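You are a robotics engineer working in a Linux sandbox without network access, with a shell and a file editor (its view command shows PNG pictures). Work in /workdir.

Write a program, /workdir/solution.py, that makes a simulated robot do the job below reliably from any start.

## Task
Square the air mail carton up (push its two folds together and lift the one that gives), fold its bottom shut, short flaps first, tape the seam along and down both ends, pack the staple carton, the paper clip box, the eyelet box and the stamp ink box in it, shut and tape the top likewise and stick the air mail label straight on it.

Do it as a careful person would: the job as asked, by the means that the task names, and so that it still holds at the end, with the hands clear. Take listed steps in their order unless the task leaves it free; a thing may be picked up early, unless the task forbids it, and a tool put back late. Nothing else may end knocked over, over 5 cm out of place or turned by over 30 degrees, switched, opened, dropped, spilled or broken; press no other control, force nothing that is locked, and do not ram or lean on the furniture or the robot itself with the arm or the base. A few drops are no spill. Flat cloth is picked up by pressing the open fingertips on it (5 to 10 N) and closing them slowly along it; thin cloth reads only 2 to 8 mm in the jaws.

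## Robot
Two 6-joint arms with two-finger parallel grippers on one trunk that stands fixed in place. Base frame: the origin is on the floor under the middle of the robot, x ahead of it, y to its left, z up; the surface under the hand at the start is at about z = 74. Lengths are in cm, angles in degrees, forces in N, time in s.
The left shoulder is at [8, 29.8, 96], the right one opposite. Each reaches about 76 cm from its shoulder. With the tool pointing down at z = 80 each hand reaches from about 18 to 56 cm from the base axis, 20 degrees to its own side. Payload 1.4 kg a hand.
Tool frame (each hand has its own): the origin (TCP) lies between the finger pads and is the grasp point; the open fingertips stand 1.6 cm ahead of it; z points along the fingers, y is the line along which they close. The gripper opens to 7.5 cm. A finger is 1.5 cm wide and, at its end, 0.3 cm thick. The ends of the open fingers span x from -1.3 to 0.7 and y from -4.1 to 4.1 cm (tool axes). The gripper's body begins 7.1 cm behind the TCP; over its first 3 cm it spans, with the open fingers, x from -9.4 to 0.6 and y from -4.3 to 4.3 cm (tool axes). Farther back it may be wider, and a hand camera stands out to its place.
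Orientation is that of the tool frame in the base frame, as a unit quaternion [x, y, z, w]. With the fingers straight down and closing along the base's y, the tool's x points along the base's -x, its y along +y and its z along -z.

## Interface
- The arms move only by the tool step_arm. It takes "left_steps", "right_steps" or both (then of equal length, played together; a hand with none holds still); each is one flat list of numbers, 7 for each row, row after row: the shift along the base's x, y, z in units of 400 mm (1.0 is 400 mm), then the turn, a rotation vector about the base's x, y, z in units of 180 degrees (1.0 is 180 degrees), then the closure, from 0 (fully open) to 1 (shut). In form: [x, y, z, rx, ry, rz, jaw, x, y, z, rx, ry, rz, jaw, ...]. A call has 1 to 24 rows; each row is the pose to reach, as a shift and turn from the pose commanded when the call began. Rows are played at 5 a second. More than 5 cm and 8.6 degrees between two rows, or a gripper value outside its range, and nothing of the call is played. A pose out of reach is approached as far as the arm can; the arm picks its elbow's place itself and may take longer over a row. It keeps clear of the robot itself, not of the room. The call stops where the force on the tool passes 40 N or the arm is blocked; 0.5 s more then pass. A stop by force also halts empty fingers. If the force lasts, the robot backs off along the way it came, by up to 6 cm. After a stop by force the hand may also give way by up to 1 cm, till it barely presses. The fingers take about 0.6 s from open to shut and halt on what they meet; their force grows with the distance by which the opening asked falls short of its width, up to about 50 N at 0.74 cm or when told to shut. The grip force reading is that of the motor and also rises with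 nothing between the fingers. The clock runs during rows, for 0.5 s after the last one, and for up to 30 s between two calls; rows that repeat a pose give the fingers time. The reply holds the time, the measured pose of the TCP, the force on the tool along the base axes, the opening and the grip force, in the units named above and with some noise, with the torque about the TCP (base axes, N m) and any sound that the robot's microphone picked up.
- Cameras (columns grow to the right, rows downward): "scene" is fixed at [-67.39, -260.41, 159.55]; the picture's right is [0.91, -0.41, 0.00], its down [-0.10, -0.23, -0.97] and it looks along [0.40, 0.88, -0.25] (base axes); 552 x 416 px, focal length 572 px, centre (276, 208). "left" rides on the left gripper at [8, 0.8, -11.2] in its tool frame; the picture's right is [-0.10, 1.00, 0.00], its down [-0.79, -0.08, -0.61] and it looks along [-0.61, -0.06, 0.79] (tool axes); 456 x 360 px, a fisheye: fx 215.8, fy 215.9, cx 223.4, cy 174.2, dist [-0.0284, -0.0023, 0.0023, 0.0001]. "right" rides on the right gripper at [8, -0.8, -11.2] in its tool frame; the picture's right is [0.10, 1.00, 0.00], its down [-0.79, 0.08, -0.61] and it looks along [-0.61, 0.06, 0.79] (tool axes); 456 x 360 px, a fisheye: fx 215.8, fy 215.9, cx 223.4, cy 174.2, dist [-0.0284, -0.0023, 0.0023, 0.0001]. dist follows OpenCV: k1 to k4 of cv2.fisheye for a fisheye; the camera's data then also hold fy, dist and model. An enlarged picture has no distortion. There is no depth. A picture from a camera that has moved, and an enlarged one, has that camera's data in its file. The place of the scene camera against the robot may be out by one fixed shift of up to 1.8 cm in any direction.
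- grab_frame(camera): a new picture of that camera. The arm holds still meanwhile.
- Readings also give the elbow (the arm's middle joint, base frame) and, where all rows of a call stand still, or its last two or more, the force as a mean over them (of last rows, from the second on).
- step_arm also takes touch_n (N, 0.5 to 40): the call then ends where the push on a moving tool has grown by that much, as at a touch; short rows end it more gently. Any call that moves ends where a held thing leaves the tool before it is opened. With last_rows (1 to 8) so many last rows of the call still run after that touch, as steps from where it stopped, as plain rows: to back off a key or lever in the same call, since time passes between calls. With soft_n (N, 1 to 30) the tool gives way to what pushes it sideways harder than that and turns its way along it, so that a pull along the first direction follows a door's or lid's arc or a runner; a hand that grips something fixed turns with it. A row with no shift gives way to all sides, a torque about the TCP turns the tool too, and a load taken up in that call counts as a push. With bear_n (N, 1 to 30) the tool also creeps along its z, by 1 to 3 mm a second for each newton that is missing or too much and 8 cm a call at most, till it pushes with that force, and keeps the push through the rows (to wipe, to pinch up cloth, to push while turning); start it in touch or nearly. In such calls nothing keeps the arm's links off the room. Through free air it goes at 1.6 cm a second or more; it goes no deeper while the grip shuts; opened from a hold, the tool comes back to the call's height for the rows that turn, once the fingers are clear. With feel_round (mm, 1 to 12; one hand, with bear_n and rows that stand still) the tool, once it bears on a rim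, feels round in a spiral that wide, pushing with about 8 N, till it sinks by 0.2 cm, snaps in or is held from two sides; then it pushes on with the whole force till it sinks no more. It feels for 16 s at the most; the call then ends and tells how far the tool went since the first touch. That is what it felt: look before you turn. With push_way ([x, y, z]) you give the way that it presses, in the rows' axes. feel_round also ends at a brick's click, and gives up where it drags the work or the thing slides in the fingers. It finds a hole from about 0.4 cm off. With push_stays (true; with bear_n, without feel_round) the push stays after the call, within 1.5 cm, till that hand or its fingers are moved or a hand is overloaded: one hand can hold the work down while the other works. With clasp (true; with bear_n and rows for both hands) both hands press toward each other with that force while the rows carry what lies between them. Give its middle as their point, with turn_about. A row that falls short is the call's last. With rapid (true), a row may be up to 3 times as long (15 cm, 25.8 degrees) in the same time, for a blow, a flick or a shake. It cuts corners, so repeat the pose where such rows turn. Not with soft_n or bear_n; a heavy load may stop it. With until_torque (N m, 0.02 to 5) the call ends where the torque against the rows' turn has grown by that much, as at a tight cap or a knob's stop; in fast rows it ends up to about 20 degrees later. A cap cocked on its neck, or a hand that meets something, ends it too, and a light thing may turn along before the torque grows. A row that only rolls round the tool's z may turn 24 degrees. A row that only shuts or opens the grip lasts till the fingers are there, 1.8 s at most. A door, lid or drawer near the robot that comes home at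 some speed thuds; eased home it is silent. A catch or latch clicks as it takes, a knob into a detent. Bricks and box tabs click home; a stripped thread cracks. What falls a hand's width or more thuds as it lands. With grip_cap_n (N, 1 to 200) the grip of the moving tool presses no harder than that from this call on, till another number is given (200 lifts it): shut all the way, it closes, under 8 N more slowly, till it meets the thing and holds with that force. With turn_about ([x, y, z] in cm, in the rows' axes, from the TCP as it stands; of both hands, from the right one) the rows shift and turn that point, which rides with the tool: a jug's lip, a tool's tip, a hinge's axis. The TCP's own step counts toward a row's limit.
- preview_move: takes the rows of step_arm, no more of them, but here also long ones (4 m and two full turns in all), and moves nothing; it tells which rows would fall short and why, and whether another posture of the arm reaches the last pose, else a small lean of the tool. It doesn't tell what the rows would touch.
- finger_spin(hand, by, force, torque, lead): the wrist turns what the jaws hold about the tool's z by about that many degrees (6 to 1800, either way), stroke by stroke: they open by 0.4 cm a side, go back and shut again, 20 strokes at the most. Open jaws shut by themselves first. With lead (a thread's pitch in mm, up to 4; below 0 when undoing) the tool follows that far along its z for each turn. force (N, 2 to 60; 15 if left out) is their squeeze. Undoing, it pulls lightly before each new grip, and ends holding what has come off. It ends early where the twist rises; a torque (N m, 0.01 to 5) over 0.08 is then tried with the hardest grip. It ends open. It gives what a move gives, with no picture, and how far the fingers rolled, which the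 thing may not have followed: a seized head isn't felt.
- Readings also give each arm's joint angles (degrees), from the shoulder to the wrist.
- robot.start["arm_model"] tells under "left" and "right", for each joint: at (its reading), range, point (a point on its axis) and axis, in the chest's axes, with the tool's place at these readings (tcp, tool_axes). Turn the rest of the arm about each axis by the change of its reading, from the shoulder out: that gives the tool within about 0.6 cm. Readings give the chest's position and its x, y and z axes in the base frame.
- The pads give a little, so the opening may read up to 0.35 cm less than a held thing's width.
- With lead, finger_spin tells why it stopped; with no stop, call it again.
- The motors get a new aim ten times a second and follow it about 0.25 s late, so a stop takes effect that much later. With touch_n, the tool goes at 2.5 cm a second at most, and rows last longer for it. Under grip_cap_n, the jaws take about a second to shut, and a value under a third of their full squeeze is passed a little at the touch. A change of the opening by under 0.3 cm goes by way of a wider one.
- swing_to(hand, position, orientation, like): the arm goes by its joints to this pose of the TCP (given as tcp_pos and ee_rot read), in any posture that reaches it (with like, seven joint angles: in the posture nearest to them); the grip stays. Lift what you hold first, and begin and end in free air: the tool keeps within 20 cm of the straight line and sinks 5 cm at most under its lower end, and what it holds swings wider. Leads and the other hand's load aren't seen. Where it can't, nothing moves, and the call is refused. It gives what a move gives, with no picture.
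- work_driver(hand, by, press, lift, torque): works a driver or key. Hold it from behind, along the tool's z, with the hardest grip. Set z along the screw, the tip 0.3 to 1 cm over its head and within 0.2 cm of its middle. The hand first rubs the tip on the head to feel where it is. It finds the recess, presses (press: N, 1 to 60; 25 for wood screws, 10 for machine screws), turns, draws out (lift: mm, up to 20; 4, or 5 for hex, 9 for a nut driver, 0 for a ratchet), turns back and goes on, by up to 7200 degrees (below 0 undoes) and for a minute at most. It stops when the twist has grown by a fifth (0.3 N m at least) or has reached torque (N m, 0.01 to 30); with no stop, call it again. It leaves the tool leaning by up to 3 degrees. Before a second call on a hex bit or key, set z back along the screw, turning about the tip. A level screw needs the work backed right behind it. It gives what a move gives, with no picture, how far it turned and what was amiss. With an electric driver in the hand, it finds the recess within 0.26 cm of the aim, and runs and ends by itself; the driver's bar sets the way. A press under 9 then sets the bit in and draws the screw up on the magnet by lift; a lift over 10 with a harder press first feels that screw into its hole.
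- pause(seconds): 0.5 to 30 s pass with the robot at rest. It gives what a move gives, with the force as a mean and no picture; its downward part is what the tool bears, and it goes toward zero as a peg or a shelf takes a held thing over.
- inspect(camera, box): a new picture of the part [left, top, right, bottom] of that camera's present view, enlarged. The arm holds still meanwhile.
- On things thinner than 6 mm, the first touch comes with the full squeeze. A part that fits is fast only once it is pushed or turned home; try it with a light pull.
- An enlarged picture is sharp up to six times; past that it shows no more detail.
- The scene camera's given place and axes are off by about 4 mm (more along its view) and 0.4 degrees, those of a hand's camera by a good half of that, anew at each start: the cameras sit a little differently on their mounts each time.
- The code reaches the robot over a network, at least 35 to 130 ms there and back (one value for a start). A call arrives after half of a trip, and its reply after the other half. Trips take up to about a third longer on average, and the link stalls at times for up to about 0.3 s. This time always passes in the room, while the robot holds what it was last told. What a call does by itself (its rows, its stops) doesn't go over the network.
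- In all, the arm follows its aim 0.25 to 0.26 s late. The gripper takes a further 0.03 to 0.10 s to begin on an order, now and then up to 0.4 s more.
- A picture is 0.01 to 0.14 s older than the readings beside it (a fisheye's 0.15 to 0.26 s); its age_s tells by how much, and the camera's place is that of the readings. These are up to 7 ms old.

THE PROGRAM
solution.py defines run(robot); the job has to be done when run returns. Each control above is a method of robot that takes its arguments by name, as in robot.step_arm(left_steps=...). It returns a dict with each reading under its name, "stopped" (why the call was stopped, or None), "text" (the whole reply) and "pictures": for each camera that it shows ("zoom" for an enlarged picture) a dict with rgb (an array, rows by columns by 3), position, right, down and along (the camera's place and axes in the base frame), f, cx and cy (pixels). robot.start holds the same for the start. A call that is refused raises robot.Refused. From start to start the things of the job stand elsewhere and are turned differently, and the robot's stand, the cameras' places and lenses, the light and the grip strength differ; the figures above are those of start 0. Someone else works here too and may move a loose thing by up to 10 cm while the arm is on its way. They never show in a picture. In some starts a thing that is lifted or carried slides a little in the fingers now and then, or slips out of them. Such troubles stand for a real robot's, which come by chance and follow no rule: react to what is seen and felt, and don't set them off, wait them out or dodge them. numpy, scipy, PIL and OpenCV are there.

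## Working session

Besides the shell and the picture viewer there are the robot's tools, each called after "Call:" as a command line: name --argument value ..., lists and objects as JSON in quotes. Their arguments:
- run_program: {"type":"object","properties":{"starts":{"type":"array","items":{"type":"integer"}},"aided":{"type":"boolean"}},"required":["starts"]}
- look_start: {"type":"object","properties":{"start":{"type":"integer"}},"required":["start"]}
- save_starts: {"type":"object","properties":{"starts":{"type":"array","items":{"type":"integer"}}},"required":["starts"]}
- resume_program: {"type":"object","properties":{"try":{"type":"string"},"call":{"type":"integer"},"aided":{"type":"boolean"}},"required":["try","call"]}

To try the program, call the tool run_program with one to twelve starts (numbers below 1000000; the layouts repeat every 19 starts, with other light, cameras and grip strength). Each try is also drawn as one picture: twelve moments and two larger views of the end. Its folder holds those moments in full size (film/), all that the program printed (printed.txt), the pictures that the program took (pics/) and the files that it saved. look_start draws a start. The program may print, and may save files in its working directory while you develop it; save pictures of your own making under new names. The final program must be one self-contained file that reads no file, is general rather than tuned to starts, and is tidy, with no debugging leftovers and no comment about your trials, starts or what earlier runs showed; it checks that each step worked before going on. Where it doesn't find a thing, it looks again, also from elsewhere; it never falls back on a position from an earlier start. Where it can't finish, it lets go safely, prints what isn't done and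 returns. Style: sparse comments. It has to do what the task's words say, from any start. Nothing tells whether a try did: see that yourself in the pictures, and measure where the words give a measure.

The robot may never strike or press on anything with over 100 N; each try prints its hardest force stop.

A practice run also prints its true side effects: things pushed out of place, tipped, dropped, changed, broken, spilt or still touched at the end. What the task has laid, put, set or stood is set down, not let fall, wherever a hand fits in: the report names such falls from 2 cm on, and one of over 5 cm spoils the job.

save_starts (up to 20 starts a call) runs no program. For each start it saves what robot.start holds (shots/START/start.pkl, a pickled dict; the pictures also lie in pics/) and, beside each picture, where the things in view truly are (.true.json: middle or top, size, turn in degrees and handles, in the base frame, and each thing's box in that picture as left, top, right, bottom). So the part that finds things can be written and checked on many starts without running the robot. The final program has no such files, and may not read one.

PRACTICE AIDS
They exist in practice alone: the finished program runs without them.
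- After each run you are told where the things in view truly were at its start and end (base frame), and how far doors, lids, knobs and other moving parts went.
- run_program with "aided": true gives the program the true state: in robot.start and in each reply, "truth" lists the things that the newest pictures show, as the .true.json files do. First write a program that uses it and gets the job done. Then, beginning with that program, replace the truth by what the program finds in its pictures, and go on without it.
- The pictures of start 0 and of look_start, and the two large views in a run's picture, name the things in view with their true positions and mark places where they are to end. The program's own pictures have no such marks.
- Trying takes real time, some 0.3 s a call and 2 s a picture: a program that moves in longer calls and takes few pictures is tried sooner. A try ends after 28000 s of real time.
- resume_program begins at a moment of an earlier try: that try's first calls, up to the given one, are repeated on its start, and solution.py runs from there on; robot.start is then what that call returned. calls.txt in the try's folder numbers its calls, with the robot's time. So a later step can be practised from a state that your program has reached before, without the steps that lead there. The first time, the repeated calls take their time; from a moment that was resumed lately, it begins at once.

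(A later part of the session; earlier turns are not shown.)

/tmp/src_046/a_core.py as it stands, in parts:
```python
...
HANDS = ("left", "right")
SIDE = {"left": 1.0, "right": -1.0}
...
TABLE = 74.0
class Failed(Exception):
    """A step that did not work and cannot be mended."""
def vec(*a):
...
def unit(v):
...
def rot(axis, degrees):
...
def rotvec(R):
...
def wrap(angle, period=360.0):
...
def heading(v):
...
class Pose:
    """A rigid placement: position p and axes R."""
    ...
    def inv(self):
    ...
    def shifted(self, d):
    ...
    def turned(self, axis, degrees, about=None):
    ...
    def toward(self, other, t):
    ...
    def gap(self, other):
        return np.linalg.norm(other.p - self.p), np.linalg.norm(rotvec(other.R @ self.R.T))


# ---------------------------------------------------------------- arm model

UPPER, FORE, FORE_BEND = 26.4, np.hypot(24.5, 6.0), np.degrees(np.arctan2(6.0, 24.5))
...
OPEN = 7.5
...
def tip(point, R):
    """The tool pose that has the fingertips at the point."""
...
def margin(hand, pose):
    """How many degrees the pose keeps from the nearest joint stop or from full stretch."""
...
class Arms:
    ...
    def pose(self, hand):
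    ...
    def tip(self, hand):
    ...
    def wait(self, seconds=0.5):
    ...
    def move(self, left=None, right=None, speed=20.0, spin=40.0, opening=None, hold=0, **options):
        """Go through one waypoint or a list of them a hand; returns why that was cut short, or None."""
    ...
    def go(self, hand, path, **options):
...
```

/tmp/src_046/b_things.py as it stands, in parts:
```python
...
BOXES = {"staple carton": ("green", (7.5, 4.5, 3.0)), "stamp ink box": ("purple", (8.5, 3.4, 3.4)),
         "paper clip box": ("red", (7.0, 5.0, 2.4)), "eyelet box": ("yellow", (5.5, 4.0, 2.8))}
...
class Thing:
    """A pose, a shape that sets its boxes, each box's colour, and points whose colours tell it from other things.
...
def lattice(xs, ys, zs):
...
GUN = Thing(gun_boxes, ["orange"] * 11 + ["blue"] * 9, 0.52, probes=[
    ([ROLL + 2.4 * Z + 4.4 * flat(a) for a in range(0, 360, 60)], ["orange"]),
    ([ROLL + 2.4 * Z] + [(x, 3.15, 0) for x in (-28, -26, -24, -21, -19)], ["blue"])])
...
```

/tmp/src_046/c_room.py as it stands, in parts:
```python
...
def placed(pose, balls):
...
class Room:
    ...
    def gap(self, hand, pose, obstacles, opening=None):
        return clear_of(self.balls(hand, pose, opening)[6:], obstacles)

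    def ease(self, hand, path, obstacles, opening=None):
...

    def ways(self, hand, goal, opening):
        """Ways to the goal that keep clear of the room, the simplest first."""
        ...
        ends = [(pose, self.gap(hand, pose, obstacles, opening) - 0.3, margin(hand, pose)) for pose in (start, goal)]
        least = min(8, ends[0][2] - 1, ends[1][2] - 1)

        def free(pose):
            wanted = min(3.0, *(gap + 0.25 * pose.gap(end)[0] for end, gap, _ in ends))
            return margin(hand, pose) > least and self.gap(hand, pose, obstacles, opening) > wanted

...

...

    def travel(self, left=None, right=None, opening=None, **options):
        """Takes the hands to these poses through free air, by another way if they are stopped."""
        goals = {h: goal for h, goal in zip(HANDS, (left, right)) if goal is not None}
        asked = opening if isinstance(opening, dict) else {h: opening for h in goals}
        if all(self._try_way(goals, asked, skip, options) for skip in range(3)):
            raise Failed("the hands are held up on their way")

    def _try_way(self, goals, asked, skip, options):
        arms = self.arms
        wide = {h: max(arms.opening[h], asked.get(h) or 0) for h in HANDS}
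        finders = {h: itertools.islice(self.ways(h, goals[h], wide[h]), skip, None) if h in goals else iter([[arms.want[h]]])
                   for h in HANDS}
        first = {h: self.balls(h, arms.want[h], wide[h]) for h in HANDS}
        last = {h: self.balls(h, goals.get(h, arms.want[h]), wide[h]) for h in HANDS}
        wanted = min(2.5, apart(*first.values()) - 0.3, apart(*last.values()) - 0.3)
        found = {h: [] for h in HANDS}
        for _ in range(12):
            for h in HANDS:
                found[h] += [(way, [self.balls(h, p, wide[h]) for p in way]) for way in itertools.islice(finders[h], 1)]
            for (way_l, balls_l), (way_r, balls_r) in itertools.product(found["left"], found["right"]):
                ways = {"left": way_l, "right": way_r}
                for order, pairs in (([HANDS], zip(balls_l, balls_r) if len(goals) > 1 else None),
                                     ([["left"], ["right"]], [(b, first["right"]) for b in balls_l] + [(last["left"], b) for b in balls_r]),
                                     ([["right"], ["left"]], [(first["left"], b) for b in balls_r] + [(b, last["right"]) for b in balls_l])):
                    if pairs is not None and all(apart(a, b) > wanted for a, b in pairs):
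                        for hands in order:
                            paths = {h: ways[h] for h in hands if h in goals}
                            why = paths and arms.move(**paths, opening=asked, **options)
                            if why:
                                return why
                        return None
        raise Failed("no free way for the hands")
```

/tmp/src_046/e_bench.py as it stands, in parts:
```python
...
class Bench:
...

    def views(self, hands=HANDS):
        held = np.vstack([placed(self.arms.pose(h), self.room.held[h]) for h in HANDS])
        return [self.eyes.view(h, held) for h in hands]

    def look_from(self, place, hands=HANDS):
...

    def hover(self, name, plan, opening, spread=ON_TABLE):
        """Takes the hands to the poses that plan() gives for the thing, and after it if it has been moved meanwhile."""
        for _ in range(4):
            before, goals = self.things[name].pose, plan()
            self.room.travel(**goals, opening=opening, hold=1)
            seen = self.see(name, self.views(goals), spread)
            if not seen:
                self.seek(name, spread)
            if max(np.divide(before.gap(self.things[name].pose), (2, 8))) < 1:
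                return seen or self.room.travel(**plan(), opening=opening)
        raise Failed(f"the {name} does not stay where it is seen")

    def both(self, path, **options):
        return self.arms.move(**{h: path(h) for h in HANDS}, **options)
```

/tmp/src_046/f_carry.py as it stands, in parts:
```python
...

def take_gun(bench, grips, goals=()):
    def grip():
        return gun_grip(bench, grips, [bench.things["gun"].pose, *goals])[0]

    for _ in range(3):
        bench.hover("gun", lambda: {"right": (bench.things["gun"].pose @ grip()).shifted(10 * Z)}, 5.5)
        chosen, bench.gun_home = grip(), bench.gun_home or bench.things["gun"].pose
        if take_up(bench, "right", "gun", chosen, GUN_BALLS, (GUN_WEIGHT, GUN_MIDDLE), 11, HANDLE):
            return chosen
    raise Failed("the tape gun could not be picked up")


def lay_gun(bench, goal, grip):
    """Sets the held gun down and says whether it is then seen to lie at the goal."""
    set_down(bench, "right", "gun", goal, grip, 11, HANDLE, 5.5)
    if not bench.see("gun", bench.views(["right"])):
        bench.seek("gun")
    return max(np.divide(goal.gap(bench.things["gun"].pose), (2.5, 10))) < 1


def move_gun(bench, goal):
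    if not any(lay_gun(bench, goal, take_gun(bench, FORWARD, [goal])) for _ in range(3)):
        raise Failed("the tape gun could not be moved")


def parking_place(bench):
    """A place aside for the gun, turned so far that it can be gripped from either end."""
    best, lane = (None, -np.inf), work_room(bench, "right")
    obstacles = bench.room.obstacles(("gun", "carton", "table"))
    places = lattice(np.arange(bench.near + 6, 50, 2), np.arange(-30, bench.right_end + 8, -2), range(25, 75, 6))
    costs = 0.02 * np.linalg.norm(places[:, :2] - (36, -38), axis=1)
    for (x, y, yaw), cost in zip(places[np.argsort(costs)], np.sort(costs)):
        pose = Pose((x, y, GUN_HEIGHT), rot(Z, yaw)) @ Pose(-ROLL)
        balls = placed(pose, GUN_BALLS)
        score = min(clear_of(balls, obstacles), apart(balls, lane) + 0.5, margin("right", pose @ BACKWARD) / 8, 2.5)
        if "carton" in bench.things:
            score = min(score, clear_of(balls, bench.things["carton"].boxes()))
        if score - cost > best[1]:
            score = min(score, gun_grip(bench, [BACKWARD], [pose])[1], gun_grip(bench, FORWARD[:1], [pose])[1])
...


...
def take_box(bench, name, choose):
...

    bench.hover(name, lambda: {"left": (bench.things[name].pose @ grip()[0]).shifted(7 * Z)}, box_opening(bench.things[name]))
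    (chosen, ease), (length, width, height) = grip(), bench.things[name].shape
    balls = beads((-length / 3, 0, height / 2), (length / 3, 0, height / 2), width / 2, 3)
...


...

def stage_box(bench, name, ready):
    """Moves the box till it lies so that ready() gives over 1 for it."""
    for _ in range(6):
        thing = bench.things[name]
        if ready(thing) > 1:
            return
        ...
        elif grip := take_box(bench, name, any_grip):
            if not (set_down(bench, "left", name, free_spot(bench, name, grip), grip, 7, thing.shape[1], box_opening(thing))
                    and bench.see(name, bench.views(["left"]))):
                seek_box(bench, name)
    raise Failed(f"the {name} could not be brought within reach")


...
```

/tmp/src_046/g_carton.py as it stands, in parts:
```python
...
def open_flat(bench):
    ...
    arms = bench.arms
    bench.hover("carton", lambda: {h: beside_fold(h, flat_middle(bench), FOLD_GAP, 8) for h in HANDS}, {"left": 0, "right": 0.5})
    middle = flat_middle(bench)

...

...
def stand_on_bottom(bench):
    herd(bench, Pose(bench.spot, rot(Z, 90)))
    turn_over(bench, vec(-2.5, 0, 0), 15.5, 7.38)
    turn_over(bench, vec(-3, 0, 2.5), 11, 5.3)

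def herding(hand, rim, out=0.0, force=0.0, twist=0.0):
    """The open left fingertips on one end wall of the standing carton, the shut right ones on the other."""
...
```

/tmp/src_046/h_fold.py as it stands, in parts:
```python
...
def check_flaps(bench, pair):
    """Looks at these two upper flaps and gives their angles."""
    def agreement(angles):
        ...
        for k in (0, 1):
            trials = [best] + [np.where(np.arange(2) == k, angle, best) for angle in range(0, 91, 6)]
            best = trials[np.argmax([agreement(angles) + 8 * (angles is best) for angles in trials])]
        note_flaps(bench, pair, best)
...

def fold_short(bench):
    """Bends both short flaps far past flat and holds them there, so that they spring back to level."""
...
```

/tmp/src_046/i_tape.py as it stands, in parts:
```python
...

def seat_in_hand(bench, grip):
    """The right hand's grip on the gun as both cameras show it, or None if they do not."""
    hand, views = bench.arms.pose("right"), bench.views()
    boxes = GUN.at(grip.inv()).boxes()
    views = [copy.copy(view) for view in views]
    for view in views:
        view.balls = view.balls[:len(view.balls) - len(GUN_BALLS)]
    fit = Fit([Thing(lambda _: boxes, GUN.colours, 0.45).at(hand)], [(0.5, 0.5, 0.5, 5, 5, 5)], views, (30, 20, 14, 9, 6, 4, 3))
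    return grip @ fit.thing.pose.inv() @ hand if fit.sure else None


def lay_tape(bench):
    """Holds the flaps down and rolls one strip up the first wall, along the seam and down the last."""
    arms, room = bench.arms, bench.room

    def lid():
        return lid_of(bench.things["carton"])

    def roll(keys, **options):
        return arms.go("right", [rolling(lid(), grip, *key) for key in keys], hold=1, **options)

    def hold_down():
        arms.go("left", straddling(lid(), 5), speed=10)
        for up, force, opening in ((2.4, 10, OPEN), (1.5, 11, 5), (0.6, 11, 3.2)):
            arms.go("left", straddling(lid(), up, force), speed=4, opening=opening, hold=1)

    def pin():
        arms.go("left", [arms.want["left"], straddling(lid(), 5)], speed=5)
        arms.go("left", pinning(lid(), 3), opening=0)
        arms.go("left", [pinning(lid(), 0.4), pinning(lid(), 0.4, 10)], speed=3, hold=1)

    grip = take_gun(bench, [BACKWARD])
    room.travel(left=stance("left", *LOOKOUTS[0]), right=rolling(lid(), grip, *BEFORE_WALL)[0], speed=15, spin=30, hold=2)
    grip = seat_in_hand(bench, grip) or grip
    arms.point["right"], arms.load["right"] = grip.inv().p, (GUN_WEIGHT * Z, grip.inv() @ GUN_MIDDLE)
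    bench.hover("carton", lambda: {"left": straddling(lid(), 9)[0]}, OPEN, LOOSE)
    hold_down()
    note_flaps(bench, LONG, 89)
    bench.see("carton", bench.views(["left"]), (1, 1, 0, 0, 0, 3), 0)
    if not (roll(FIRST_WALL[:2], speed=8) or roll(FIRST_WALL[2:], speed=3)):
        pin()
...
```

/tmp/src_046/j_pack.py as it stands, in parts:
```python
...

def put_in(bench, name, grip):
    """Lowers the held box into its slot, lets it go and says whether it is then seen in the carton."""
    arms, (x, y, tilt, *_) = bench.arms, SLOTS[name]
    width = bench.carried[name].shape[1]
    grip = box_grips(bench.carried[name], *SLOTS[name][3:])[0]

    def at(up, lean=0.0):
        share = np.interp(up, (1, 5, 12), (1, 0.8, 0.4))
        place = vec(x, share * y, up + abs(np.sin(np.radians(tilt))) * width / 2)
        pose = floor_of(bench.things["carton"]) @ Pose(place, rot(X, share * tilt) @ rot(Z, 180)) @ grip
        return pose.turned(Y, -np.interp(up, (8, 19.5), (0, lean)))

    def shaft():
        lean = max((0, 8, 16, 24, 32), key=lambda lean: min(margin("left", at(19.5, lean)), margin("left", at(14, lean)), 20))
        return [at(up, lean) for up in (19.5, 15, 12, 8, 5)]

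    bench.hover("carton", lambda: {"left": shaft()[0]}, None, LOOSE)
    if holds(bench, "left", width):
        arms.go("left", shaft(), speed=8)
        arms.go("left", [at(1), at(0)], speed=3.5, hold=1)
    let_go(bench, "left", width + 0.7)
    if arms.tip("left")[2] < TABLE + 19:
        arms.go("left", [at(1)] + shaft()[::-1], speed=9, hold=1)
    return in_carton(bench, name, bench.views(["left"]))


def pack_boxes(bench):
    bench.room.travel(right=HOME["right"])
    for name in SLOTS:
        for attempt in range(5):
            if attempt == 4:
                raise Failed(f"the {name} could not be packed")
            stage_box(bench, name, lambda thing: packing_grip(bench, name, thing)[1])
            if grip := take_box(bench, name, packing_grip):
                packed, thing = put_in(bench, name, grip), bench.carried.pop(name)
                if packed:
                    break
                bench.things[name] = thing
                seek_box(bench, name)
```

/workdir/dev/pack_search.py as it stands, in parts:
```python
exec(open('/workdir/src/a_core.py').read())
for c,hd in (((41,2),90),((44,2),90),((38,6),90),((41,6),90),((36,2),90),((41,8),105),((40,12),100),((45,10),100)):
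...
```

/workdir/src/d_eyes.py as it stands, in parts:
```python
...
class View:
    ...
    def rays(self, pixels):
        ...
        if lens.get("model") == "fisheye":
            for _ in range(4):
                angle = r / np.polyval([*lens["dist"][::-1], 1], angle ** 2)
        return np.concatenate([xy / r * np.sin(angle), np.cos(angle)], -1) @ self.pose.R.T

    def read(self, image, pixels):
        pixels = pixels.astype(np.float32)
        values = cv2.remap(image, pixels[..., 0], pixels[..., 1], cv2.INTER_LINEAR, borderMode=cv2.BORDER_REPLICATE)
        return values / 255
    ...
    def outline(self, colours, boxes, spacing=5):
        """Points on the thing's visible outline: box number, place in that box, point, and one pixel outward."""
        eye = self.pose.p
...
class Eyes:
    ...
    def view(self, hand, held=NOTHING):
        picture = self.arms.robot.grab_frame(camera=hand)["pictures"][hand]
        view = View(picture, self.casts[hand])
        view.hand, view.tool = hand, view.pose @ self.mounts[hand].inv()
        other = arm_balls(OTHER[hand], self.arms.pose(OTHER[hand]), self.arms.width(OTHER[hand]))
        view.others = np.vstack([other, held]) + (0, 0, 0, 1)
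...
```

```bash
cd /workdir
python3 - <<'EOF'
def sub(p,*pairs):
    s=open(p).read()
    for a,b in pairs:
        assert s.count(a)==1,(p,a,s.count(a))
        s=s.replace(a,b)
    open(p,'w').write(s)

sub('src/a_core.py',('''        return np.linalg.norm(other.p - self.p), np.linalg.norm(rotvec(other.R @ self.R.T))
''','''        return np.linalg.norm(other.p - self.p), np.linalg.norm(rotvec(other.R @ self.R.T))

    def near(self, other, distance, angle):
        return max(np.divide(self.gap(other), (distance, angle))) < 1
'''))

sub('src/d_eyes.py',('''        picture = self.arms.robot.grab_frame(camera=hand)["pictures"][hand]
        view = View(picture, self.casts[hand])
        view.hand, view.tool = hand, view.pose @ self.mounts[hand].inv()
''','''        for _ in range(4):
            view = View(self.arms.robot.grab_frame(camera=hand)["pictures"][hand], self.casts[hand])
            view.hand, view.tool = hand, view.pose @ self.mounts[hand].inv()
            if view.tool.near(self.arms.read(hand), 0.3, 0.3):
                break
            self.arms.wait(0.7)
'''),('''        """Points on the thing's visible outline: box number, place in that box, point, and one pixel outward."""''',
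'''        """Points on the thing's visible outline: box number, place in that box, point, and a pixel's step outward."""'''))

sub('src/c_room.py',('''        return clear_of(self.balls(hand, pose, opening)[6:], obstacles)
''','''        balls = self.balls(hand, pose, opening)
        return min(clear_of(balls[6:], obstacles), apart(balls[17:], balls[:6]) - 1)
'''),
('def ways(self, hand, goal, opening):','def ways(self, hand, goal, opening, slack):'),
('least = min(8, ends[0][2] - 1, ends[1][2] - 1)','least = min(8, ends[0][2] - 1, ends[1][2] - 1) - 3 * slack'),
('wanted = min(3.0, *(gap + 0.25 * pose.gap(end)[0] for end, gap, _ in ends))','wanted = min(3.0, *(gap + 0.25 * pose.gap(end)[0] for end, gap, _ in ends)) - slack'))
s=open('src/c_room.py').read()
s=s[:s.index('    def travel(')]+'''    def travel(self, left=None, right=None, opening=None, **options):
        """Takes the hands to these poses through free air, by another way if they are stopped."""
        goals = {h: goal for h, goal in zip(HANDS, (left, right)) if goal is not None}
        asked = opening if isinstance(opening, dict) else {h: opening for h in goals}
        for skip in range(3):
            moves = next(filter(None, (self.route(goals, asked, skip, slack) for slack in (0, 0.8, 1.6, 2.4))), None)
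            if not moves:
                raise Failed("there is no free way for the hands")
            if not any(self.arms.move(**paths, opening=asked, **options) for paths in moves):
                return
        raise Failed("the hands are held up on their way")

    def route(self, goals, asked, skip, slack):
        """The moves, of both hands at once or of one after the other, that keep the arms apart."""
        arms = self.arms
        wide = {h: max(arms.opening[h], asked.get(h) or 0) for h in HANDS}
        finders = {h: itertools.islice(self.ways(h, goals[h], wide[h], slack), skip, None) if h in goals else iter([[arms.want[h]]])
                   for h in HANDS}
        first = {h: self.balls(h, arms.want[h], wide[h]) for h in HANDS}
        last = {h: self.balls(h, goals.get(h, arms.want[h]), wide[h]) for h in HANDS}
        wanted = min(2.5, apart(*first.values()) - 0.3, apart(*last.values()) - 0.3) - slack / 2
        found = {h: [] for h in HANDS}
        for _ in range(12):
            for h in HANDS:
                found[h] += [(way, [self.balls(h, p, wide[h]) for p in way]) for way in itertools.islice(finders[h], 1)]
            for (way_l, balls_l), (way_r, balls_r) in itertools.product(found["left"], found["right"]):
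                left, right = {"left": way_l}, {"right": way_r}
                for moves, pairs in (
                        ([left | right], zip(balls_l, balls_r)),
                        ([left, right], [(b, first["right"]) for b in balls_l] + [(last["left"], b) for b in balls_r]),
                        ([right, left], [(first["left"], b) for b in balls_r] + [(b, last["right"]) for b in balls_l])):
                    if (len(moves) > 1 or len(goals) > 1) and all(apart(a, b) > wanted for a, b in pairs):
                        return [paths for paths in moves if paths.keys() <= goals.keys()]
        return None
'''
open('src/c_room.py','w').write(s)

sub('src/e_bench.py',('''    def views(self, hands=HANDS):
        held = np.vstack([placed(self.arms.pose(h), self.room.held[h]) for h in HANDS])
        return [self.eyes.view(h, held) for h in hands]
''','''    def views(self, hands=HANDS, hiding=HANDS):
        held = np.vstack([NOTHING] + [placed(self.arms.pose(h), self.room.held[h]) for h in hiding])
        return [self.eyes.view(h, held) for h in hands]
'''),
('''    def hover(self, name, plan, opening, spread=ON_TABLE):
        """Takes the hands to the poses that plan() gives for the thing, and after it if it has been moved meanwhile."""
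        for _ in range(4):
            before, goals = self.things[name].pose, plan()
            self.room.travel(**goals, opening=opening, hold=1)
            seen = self.see(name, self.views(goals), spread)
            if not seen:
                self.seek(name, spread)
            if max(np.divide(before.gap(self.things[name].pose), (2, 8))) < 1:
                return seen or self.room.travel(**plan(), opening=opening)
        raise Failed(f"the {name} does not stay where it is seen")
''','''    def hover(self, name, plan, opening, spread=ON_TABLE):
        """Takes the hands to the poses that plan() gives for the thing; says whether it is still where it was."""
        before, goals = self.things[name], plan()
        self.room.travel(**goals, opening=opening, hold=1)
        views = self.views(HANDS if name == "carton" else goals)
        if not (self.see(name, views, spread, 0) and before.pose.near(self.things[name].pose, 1.5, 5)):
            self.things[name] = before
            self.seek(name, spread)
        if not before.pose.near(self.things[name].pose, 2.5, 8):
            return False
        goals = plan()
        if not all(goal.near(self.arms.want[h], 2.5, 10) for h, goal in goals.items()):
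            self.room.travel(**goals, opening=opening)
        return True

    def follow(self, name, plan, opening, spread=ON_TABLE):
        """Hovers over the thing, wherever it has been moved to."""
        if not any(self.hover(name, plan, opening, spread) for _ in range(4)):
            raise Failed(f"the {name} does not stay where it is seen")
'''))
EOF
grep -n "bench.hover" src/*.py | cut -c1-140
```

```text
src/f_carry.py:80:        bench.hover("gun", lambda: {"right": (bench.things["gun"].pose @ grip()).shifted(10 * Z)}, 5.5)
src/f_carry.py:150:    bench.hover(name, lambda: {"left": (bench.things[name].pose @ grip()[0]).shifted(7 * Z)}, box_opening(bench.things[na
src/f_carry.py:173:    bench.hover(name, lambda: {"left": stroke()[0][0]}, 2.5)
src/g_carton.py:54:    bench.hover("carton", lambda: {h: path[0] for h, path in plan()[0].items()}, 0)
src/g_carton.py:67:    bench.hover("carton", lambda: {h: beside_fold(h, flat_middle(bench), FOLD_GAP, 8) for h in HANDS}, {"left": 0, "right
src/g_carton.py:169:        bench.hover("carton", lambda: {h: clasp(h, 0, out, 3)[0] for h in HANDS}, OPEN, LOOSE)
src/g_carton.py:214:        bench.hover("carton", lambda: {h: herding(h, rim(), 3.5)[0].shifted(4 * Z) for h in HANDS}, jaws, LOOSE)
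src/h_fold.py:62:        bench.hover("carton", lambda: {h: at(h, -50)[0].shifted(3 * Z) for h in HANDS}, 0, LOOSE)
src/h_fold.py:88:        bench.hover("carton", lambda: {h: at(h, first - 10)[0].shifted(6.5 * Z) for h in HANDS}, 0, LOOSE)
src/i_tape.py:99:    bench.hover("carton", lambda: {"left": straddling(lid(), 9)[0]}, OPEN, LOOSE)
src/j_pack.py:33:    bench.hover("carton", lambda: {"left": shaft()[0]}, None, LOOSE)
src/k_label.py:53:    bench.hover("label", lambda: {"right": to_label(bench.things["label"].pose, grip)[0]}, 3)
```

```bash
cd /workdir && cat > /tmp/sub.py <<'EOF'
def sub(p,*pairs):
    s=open(p).read()
    for a,b in pairs:
        assert s.count(a)==1,(p,a,s.count(a))
        s=s.replace(a,b)
    open(p,'w').write(s)
def cut(p,a,b,new):
    s=open(p).read(); i=s.index(a); j=s.index(b,i) if b else len(s)
    open(p,'w').write(s[:i]+new+s[j:])
EOF
python3 - <<'EOF'
exec(open('/tmp/sub.py').read())
sub('src/e_bench.py',('''self.see(name, views, spread, 0) and before.pose.near(self.things[name].pose, 1.5, 5)):
            self.things[name] = before
''','''self.see(name, views, spread) and before.pose.near(self.things[name].pose, 1.5, 5)):
'''))
cut('src/f_carry.py','def take_gun(','def parking_place','''def take_gun(bench, grips, goals=()):
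    """Picks the gun up; returns the grip, or None if it has been moved or has not come along."""
    def grip():
        return gun_grip(bench, grips, [bench.things["gun"].pose, *goals])[0]

    if bench.hover("gun", lambda: {"right": (bench.things["gun"].pose @ grip()).shifted(10 * Z)}, 5.5):
        chosen, bench.gun_home = grip(), bench.gun_home or bench.things["gun"].pose
        if take_up(bench, "right", "gun", chosen, GUN_BALLS, (GUN_WEIGHT, GUN_MIDDLE), 11, HANDLE):
            return chosen
    return None


def lay_gun(bench, goal, grip):
    """Sets the held gun down and says whether it is then seen to lie at the goal."""
    if not (set_down(bench, "right", "gun", goal, grip, 11, HANDLE, 5.5) and bench.see("gun", bench.views(["right"]))):
        bench.seek("gun")
    return goal.near(bench.things["gun"].pose, 2.5, 10)


def move_gun(bench, goal):
    for _ in range(6):
        if (grip := take_gun(bench, FORWARD, [goal])) and lay_gun(bench, goal, grip):
            return
    raise Failed("the tape gun could not be moved")


def draw_gun(bench):
    """Picks the gun up the way round that taping needs."""
    for _ in range(5):
        pose = bench.things["gun"].pose
        if not pose.near(bench.gun_park, 3, 12) and gun_grip(bench, [BACKWARD], [pose])[1] < 1:
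            move_gun(bench, bench.gun_park)
        if grip := take_gun(bench, [BACKWARD]):
            return grip
    raise Failed("the tape gun could not be picked up")


''')
sub('src/f_carry.py',('''    bench.hover(name, lambda: {"left": (bench.things[name].pose @ grip()[0]).shifted(7 * Z)}, box_opening(bench.things[name]))
''','''    if not bench.hover(name, lambda: {"left": (bench.things[name].pose @ grip()[0]).shifted(7 * Z)}, box_opening(bench.things[name])):
        return None
'''),('''    bench.hover(name, lambda: {"left": stroke()[0][0]}, 2.5)
''','''    if not bench.hover(name, lambda: {"left": stroke()[0][0]}, 2.5):
        return
'''),('''    for _ in range(6):
        thing = bench.things[name]
        if ready(thing) > 1:''','''    for _ in range(8):
        thing = bench.things[name]
        if ready(thing) > 1:'''),
('''            if not (set_down(bench, "left", name, free_spot(bench, name, grip), grip, 7, thing.shape[1], box_opening(thing))
                    and bench.see(name, bench.views(["left"]))):
                seek_box(bench, name)
''','''            put_aside(bench, name, grip)
'''),
('''def stage_box(''','''def put_aside(bench, name, grip):
    thing = bench.carried[name]
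    if not (set_down(bench, "left", name, free_spot(bench, name, grip), grip, 7, thing.shape[1], box_opening(thing))
            and bench.see(name, bench.views(["left"]))):
        seek_box(bench, name)


def stage_box('''))
sub('src/g_carton.py',('''    bench.hover("carton", lambda: {h: path[0] for h, path in plan()[0].items()}, 0)
''','''    if not bench.hover("carton", lambda: {h: path[0] for h, path in plan()[0].items()}, 0):
        return
'''),('''    bench.hover("carton", lambda: {h: beside_fold(h, flat_middle(bench), FOLD_GAP, 8) for h in HANDS}, {"left": 0, "right": 0.5})
''','''    if not bench.hover("carton", lambda: {h: beside_fold(h, flat_middle(bench), FOLD_GAP, 8) for h in HANDS}, {"left": 0, "right": 0.5}):
        return
'''),('bench.hover("carton", lambda: {h: clasp(','bench.follow("carton", lambda: {h: clasp('),
('''    herd(bench, Pose(bench.spot, rot(Z, 90)))
    turn_over(bench, vec(-2.5''','''    herd(bench)
    turn_over(bench, vec(-2.5'''))
cut('src/g_carton.py','def herding(',None,'''def herding(hand, rim, out=0.0, force=0.0, twist=0.0, up=0.0):
    """The open left fingertips on one end wall of the standing carton, the shut right ones on the other."""
    yaw, outward = heading(rim.R[:, 0]), SIDE[hand] * rim.R[:, 0]
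    point = rim.p + (up - 2.3) * Z + (11.1 + out) * outward
    if hand == "right":
        return tip(point, facing(hand, yaw - 90, np.interp(yaw, (100, 140), (62, 50 - 2 * up)), 14)), -force * outward
    lean = np.interp(yaw, (70, 90, 105, 143), (34, 42, 42, 32))
    return Pose(point + (0.2 - 0.04 * (lean - 32)) * outward, leaning(yaw + twist, lean)) @ Pose((0.5, 0, -1.6)), -force * outward


def herd(bench, goal=None, slack=1.0):
    """Slides and turns the standing carton between the hands till it is at the goal, or square before the robot."""
    arms, jaws, goal = bench.arms, {"left": OPEN, "right": 0}, goal or Pose(bench.spot, rot(Z, 90))

    def rim():
        return rim_of(bench.things["carton"])

    def beside(h):
        return herding(h, rim(), 3.5, up=4)[0]

    end = Pose((*goal.p[:2], rim().p[2]), goal.R)
    for widening in (0, 0.25, 0.5, 0.75, 1, 1):
        if rim().near(end, 1.5 * (slack + widening), 3.5 * (slack + widening)):
            return
        if not bench.hover("carton", lambda: {h: beside(h) for h in HANDS}, jaws, LOOSE):
            continue
        start, twist = rim(), 0.0
        if not (bench.both(lambda h: herding(h, start, 2), speed=12)
                or bench.both(lambda h: [herding(h, start), herding(h, start, 0, 7)], speed=4, hold=1)):
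            bench.both(lambda h: [herding(h, start.toward(end, t), 0, 7) for t in np.linspace(0, 1, 7)], speed=6, spin=20, hold=1)
            for _ in range(2):
                twist += np.clip(wrap(heading(end.R[:, 1]) - heading(arms.pose("left").R[:, 1]), 180), -8, 8)
                bench.both(lambda h: herding(h, end, 0, 7, twist), spin=15, hold=1)
            bench.things["carton"] = bench.things["carton"].at(end @ start.inv() @ bench.things["carton"].pose)
        bench.both(lambda h: [herding(h, rim()), herding(h, rim(), 2), beside(h)], speed=8, hold=1)
        if not (bench.see("carton", bench.views(), LOOSE) and rim().near(end, 1.5, 3.5)):
            bench.seek("carton", LOOSE)
    raise Failed("the carton could not be brought into place")
''')
sub('src/h_fold.py',('''            trials = [best] + [np.where(np.arange(2) == k, angle, best) for angle in range(0, 91, 6)]
''','''            trials = [best] + [np.where(np.arange(2) == k, angle, best) for angle in np.arange(0, best[k] - 9, 6)]
'''),('''    """Looks at these two upper flaps and gives their angles."""''','''    """Looks at these two upper flaps, which may be more open than is hoped, and gives their angles."""'''),
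('''    for _ in range(3):
        bench.hover("carton", lambda: {h: at(h, -50)[0].shifted(3 * Z) for h in HANDS}, 0, LOOSE)
''','''    for _ in range(4):
        herd(bench)
        if not bench.hover("carton", lambda: {h: at(h, -50)[0].shifted(3 * Z) for h in HANDS}, 0, LOOSE):
            continue
'''),('''    for _ in range(3):
        first = min(flaps(bench, LONG).min(), 20)
        bench.hover("carton", lambda: {h: at(h, first - 10)[0].shifted(6.5 * Z) for h in HANDS}, 0, LOOSE)
''','''    for _ in range(4):
        herd(bench, slack=2)
        first = min(flaps(bench, LONG).min(), 20)
        if not bench.hover("carton", lambda: {h: at(h, first - 10)[0].shifted(6.5 * Z) for h in HANDS}, 0, LOOSE):
            continue
'''),('''    herd(bench, Pose(bench.spot, rot(Z, 90)))
    fold_short''','''    fold_short'''))

cut('src/i_tape.py','def seat_in_hand',None,'''def seat_in_hand(bench, grip):
    """The right hand's grip on the gun as both cameras show it, or else as it was meant."""
    hand, boxes = bench.arms.pose("right"), GUN.at(grip.inv()).boxes()
    fit = Fit([Thing(lambda _: boxes, GUN.colours, 0.45).at(hand)], [(0.5, 0.5, 0.5, 5, 5, 5)], bench.views(hiding=()),
              (30, 20, 14, 9, 6, 4, 3))
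    return grip @ fit.thing.pose.inv() @ hand if fit.sure else grip


def roll_strip(bench, grip):
    """Holds the flaps down and rolls one strip up the first wall, along the seam and down the last."""
    arms = bench.arms

    def lid():
        return lid_of(bench.things["carton"])

    def roll(keys, **options):
        return arms.go("right", [rolling(lid(), grip, *key) for key in keys], hold=1, **options)

    def hold_down():
        arms.go("left", straddling(lid(), 5), speed=10)
        for up, force, opening in ((2.4, 10, OPEN), (1.5, 11, 5), (0.6, 11, 3.2)):
            arms.go("left", straddling(lid(), up, force), speed=4, opening=opening, hold=1)

    def pin():
        arms.go("left", [arms.want["left"], straddling(lid(), 5)], speed=5)
        arms.go("left", pinning(lid(), 3), opening=0)
        arms.go("left", [pinning(lid(), 0.4), pinning(lid(), 0.4, 10)], speed=3, hold=1)

    arms.point["right"], arms.load["right"] = grip.inv().p, (GUN_WEIGHT * Z, grip.inv() @ GUN_MIDDLE)
    if not bench.hover("carton", lambda: {"left": straddling(lid(), 9)[0]}, OPEN, LOOSE):
        return
    hold_down()
    note_flaps(bench, LONG, 89)
    bench.see("carton", bench.views(["left"]), (1, 1, 0, 0, 0, 3), 0)
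    if not (roll(FIRST_WALL[:2], speed=8) or roll(FIRST_WALL[2:], speed=3)):
        pin()
        if not (roll(LAST_WALL[:1], speed=4) or roll(LAST_WALL[1:], speed=3, spin=15)):
            for key in CUT:
                if roll([key], speed=4, spin=15) or "snap" in arms.last["text"]:
                    break
            roll(AWAY, speed=8)
    arms.go("left", [arms.want["left"], arms.want["left"].shifted(6 * Z)], speed=8)


def lay_tape(bench):
    grip, lid = draw_gun(bench), lid_of(bench.things["carton"])
    bench.room.travel(left=stance("left", *LOOKOUTS[0]), right=rolling(lid, grip, *BEFORE_WALL)[0], speed=15, spin=30, hold=2)
    if holds(bench, "right", HANDLE):
        roll_strip(bench, seat_in_hand(bench, grip))
    bench.room.travel(left=HOME["left"])
    lay_gun(bench, bench.gun_park, grip)


def taped(bench):
    """Whether the tape's deeper colour shows all along the seam and down both ends."""
    views, lid = bench.look_from(LOOKOUTS[0]), lid_of(bench.things["carton"])
    spots = [(vec(x, 0, 0), Z) for x in range(-9, 10, 3)] + [(vec(10.9 * side, 0, -2.2), side * X) for side in (-1, 1)]

    def warmth(view, points):
        red, _, blue = np.log(view.read(view.rgb, view.pixels(points)[None])[0].T + 0.025)
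        return np.median(red - blue)

    def contrast(view, spot, normal):
        points = lid @ (spot + lattice((0,), (-1, 0, 1, -5.4, -4.7, -4, 4, 4.7, 5.4), (0,)))
        seen = unit(view.pose.p - points[1]) @ lid.R @ normal > 0.15 and view.shows(points[:3]).all()
        return warmth(view, points[:3]) - warmth(view, points[3:]) if seen else 0

    return all(max(contrast(view, *spot) for view in views) > 0.17 for spot in spots)


def tape_shut(bench):
    for _ in range(3):
        herd(bench, taping_place(bench))
        lay_tape(bench)
        shut = check_flaps(bench, LONG).min() > 78
        herd(bench)
        if shut and taped(bench):
            return
    raise Failed("the tape does not hold the seam")
''')

cut('src/j_pack.py','def put_in(',None,'''def put_in(bench, name, grip):
    """Lowers the held box into its slot, lets it go and says whether it is then seen in the carton."""
    arms, (x, y, tilt, *_) = bench.arms, SLOTS[name]
    width, same_grip = bench.carried[name].shape[1], box_grips(bench.carried[name], *SLOTS[name][3:])[0]

    def at(up, lean=0.0):
        share = np.interp(up, (1, 5, 12), (1, 0.8, 0.4))
        place = vec(x, share * y, up + abs(np.sin(np.radians(tilt))) * width / 2)
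        pose = floor_of(bench.things["carton"]) @ Pose(place, rot(X, share * tilt) @ rot(Z, 180)) @ same_grip
        return pose.turned(Y, -np.interp(up, (8, 19.5), (0, lean)))

    def shaft():
        lean = max((0, 8, 16, 24, 32), key=lambda lean: min(margin("left", at(19.5, lean)), margin("left", at(14, lean)), 20))
        return [at(up, lean) for up in (19.5, 15, 12, 8, 5)]

    if not bench.hover("carton", lambda: {"left": shaft()[0]}, None, LOOSE):
        put_aside(bench, name, grip)
        return False
    if holds(bench, "left", width):
        arms.go("left", shaft(), speed=8)
        arms.go("left", [at(1), at(0)], speed=3.5, hold=1)
    let_go(bench, "left", width + 0.7)
    thing = bench.carried.pop(name)
    if arms.tip("left")[2] < TABLE + 19:
        arms.go("left", [at(1)] + shaft()[::-1], speed=9, hold=1)
    if in_carton(bench, name, bench.views(["left"])) or in_carton(bench, name, bench.look_from(OVER_CARTON, ["left"])):
        return True
    bench.things[name] = thing
    seek_box(bench, name)
    return False


def pack_box(bench, name):
    for _ in range(6):
        herd(bench, slack=1.5)
        bench.room.travel(right=stance("right", *LOOKOUTS[0]))
        stage_box(bench, name, lambda thing: packing_grip(bench, name, thing)[1])
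        if (grip := take_box(bench, name, packing_grip)) and put_in(bench, name, grip):
            return
    raise Failed(f"the {name} could not be packed")


def pack_boxes(bench):
    for name in SLOTS:
        pack_box(bench, name)
''')
EOF
sed -n '/==== 7/,/==== 8/p' runs/046_start39/log.txt | grep "INSIDE\|put_in" | cut -c1-130; grep -h "INSIDE" runs/046_start{38,42,54}/log.txt
```

```text
[220] ~put_in:16 | l (44.2 2.1 95.8) e(-0.1 -0.2 -0.2) F(-0 0 -1) w4.5  bb=90 fb=90 lb=90 lw=87
[224] ~put_in:16 | l (44.1 2.1 95.8) e(-0.0 -0.1 -0.2) F(1 0 -1) w4.5  bb=90 fb=90 lw=87
[225] put_in:18 | l (44.5 2.1 81.3) e(-0.1 -0.0 -0.0) F(1 -1 -1) w4.5  bb=90 fb=90 lb=90 lw=87 rb=91
[226] put_in:19 | l (45.0 2.1 76.4) e(-0.0 -0.0 0.1) F(0 -0 -1) w4.5  bb=90 fb=90 lb=90 lw=87 rb=91
[229] put_in:22 | l (44.1 2.3 95.7) e(0.0 0.0 -0.3) F(2 -2 1) w5.2  bb=90 fb=90 lw=87
INSIDE staple carton True ('(1.6 -2.9 1.6)', 88.0, 4) (2.3, -3.0)
[240] ~put_in:16 | l (41.6 -3.9 95.6) e(0.1 -0.1 0.3) F(-1 2 -1) w4.9  bb=90 fb=90 lw=87 rb=90
[242] put_in:18 | l (40.8 -4.2 81.9) e(0.3 -0.5 1.2) F(-2 2 1) w4.9  bb=90 fb=90 lb=90 rb=90
[243] put_in:19 | l (40.3 -4.0 76.2) e(0.2 -0.3 0.5) F(0 0 1) w4.9  bb=90 fb=90 lb=90 rb=90
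[246] put_in:22 | l (41.4 -3.8 94.9) e(0.1 -0.1 -0.3) F(-0 0 -1) w5.7  bb=90 fb=90 rb=90
INSIDE paper clip box True ('(-5.9 1.9 1.4)', -94.0, 0) (-6.0, 1.9)
[257] ~put_in:16 | l (43.4 -4.2 96.2) e(0.2 -0.2 0.5) F(-3 2 -2) w4.0  bb=90 fb=90 lw=87 rb=90
[259] put_in:18 | l (44.1 -4.3 81.7) e(0.3 -0.2 0.5) F(1 1 1) w4.0  bb=90 fb=90 lb=90 rb=90
[260] put_in:19 | l (45.1 -4.4 77.1) e(0.5 -0.2 0.9) F(-0 2 2) w4.0  bb=90 fb=90 lb=90 rb=90
[263] put_in:22 | l (42.6 -4.1 95.3) e(0.1 0.1 -0.4) F(-0 1 -2) w4.8  bb=90 fb=90 rb=90
INSIDE eyelet box True ('(-5.9 -3.7 1.6)', 93.0, 0) (-5.7, -3.7)
[274] ~put_in:16 | l (41.0 1.5 96.2) e(0.1 0.0 0.2) F(-2 3 -2) w3.3  bb=90 fb=90 lw=87 rb=90
[276] put_in:18 | l (39.7 1.0 81.7) e(0.1 -0.0 0.4) F(0 0 -0) w3.3  bb=90 fb=90 lb=90 rb=90
[277] put_in:19 | l (39.4 1.1 78.2) e(0.2 0.1 1.9) F(0 -0 8) w3.3  bb=90 fb=90 lb=90 lw=87 rb=90
[280] put_in:22 | l (41.0 1.1 95.6) e(-0.0 0.1 -0.4) F(1 -2 -1) w4.1  bb=90 fb=90 lw=87
INSIDE stamp ink box True ('(2.6 1.4 3.1)', 91.0, 17) (2.5, 2.0)
INSIDE staple carton True ('(1.9 -2.7 1.6)', 87.0, 4) (2.3, -3.0)
INSIDE paper clip box True ('(-6.4 1.7 1.4)', 89.0, 0) (-6.0, 1.9)
INSIDE eyelet box True ('(-6.1 -3.4 1.6)', -91.0, 0) (-5.7, -3.7)
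INSIDE stamp ink box True ('(2.2 1.9 1.8)', 88.0, 4) (2.5, 2.0)
INSIDE staple carton True ('(2.3 -2.9 1.6)', 86.0, 4) (2.3, -3.0)
INSIDE paper clip box True ('(-5.9 1.8 1.4)', -94.0, 0) (-6.0, 1.9)
INSIDE eyelet box True ('(-5.7 -3.6 1.6)', -93.0, 0) (-5.7, -3.7)
INSIDE stamp ink box True ('(2.5 1.7 1.8)', 87.0, 4) (2.5, 2.0)
INSIDE staple carton True ('(2.0 -2.7 1.6)', 87.0, 4) (2.3, -3.0)
INSIDE paper clip box True ('(-6.5 1.9 1.4)', -92.0, 0) (-6.0, 1.9)
INSIDE eyelet box True ('(-5.9 -3.5 1.6)', 89.0, 0) (-5.7, -3.7)
INSIDE stamp ink box True ('(2.1 1.8 1.8)', -92.0, 4) (2.5, 2.0)
```

```bash
cd /workdir && cat > /tmp/t15.py <<'EOF'
exec(open('/workdir/dev/sv.py').read())
V=[wload(f) for r in ('046_start39','046_start42') for f in wfiles(r,'*put_in*')[1::2]]
sheet([show(v)[:260,60:400] for v in V],4)
for v in V:
    pts=lambda h: floor_of(v.d['things']['carton'])@lattice(np.arange(-10,10.1,.5),np.arange(-6.5,6.6,.5),(h,))
    print(v.name,{n.split()[0]:round(.25*np.sum(v.shows(pts(s[2]))*v.read(v.masks[c],v.pixels(pts(s[2]))[None])[0])/s[0]/s[1],2) for n,(c,s) in BOXES.items()})
EOF
python3 /tmp/t15.py
```

```text
230_put_in_l {'staple': np.float64(0.57), 'stamp': np.float64(0.0), 'paper': np.float64(0.0), 'eyelet': np.float64(0.0)}
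247_put_in_l {'staple': np.float64(0.08), 'stamp': np.float64(0.0), 'paper': np.float64(0.59), 'eyelet': np.float64(0.0)}
264_put_in_l {'staple': np.float64(0.06), 'stamp': np.float64(0.0), 'paper': np.float64(0.55), 'eyelet': np.float64(0.65)}
281_put_in_l {'staple': np.float64(0.56), 'stamp': np.float64(0.61), 'paper': np.float64(0.4), 'eyelet': np.float64(0.55)}
240_put_in_l {'staple': np.float64(0.54), 'stamp': np.float64(0.0), 'paper': np.float64(0.0), 'eyelet': np.float64(0.0)}
261_put_in_l {'staple': np.float64(0.04), 'stamp': np.float64(0.0), 'paper': np.float64(0.68), 'eyelet': np.float64(0.0)}
282_put_in_l {'staple': np.float64(0.0), 'stamp': np.float64(0.0), 'paper': np.float64(0.69), 'eyelet': np.float64(0.54)}
303_put_in_l {'staple': np.float64(0.58), 'stamp': np.float64(0.58), 'paper': np.float64(0.51), 'eyelet': np.float64(0.5)}
```

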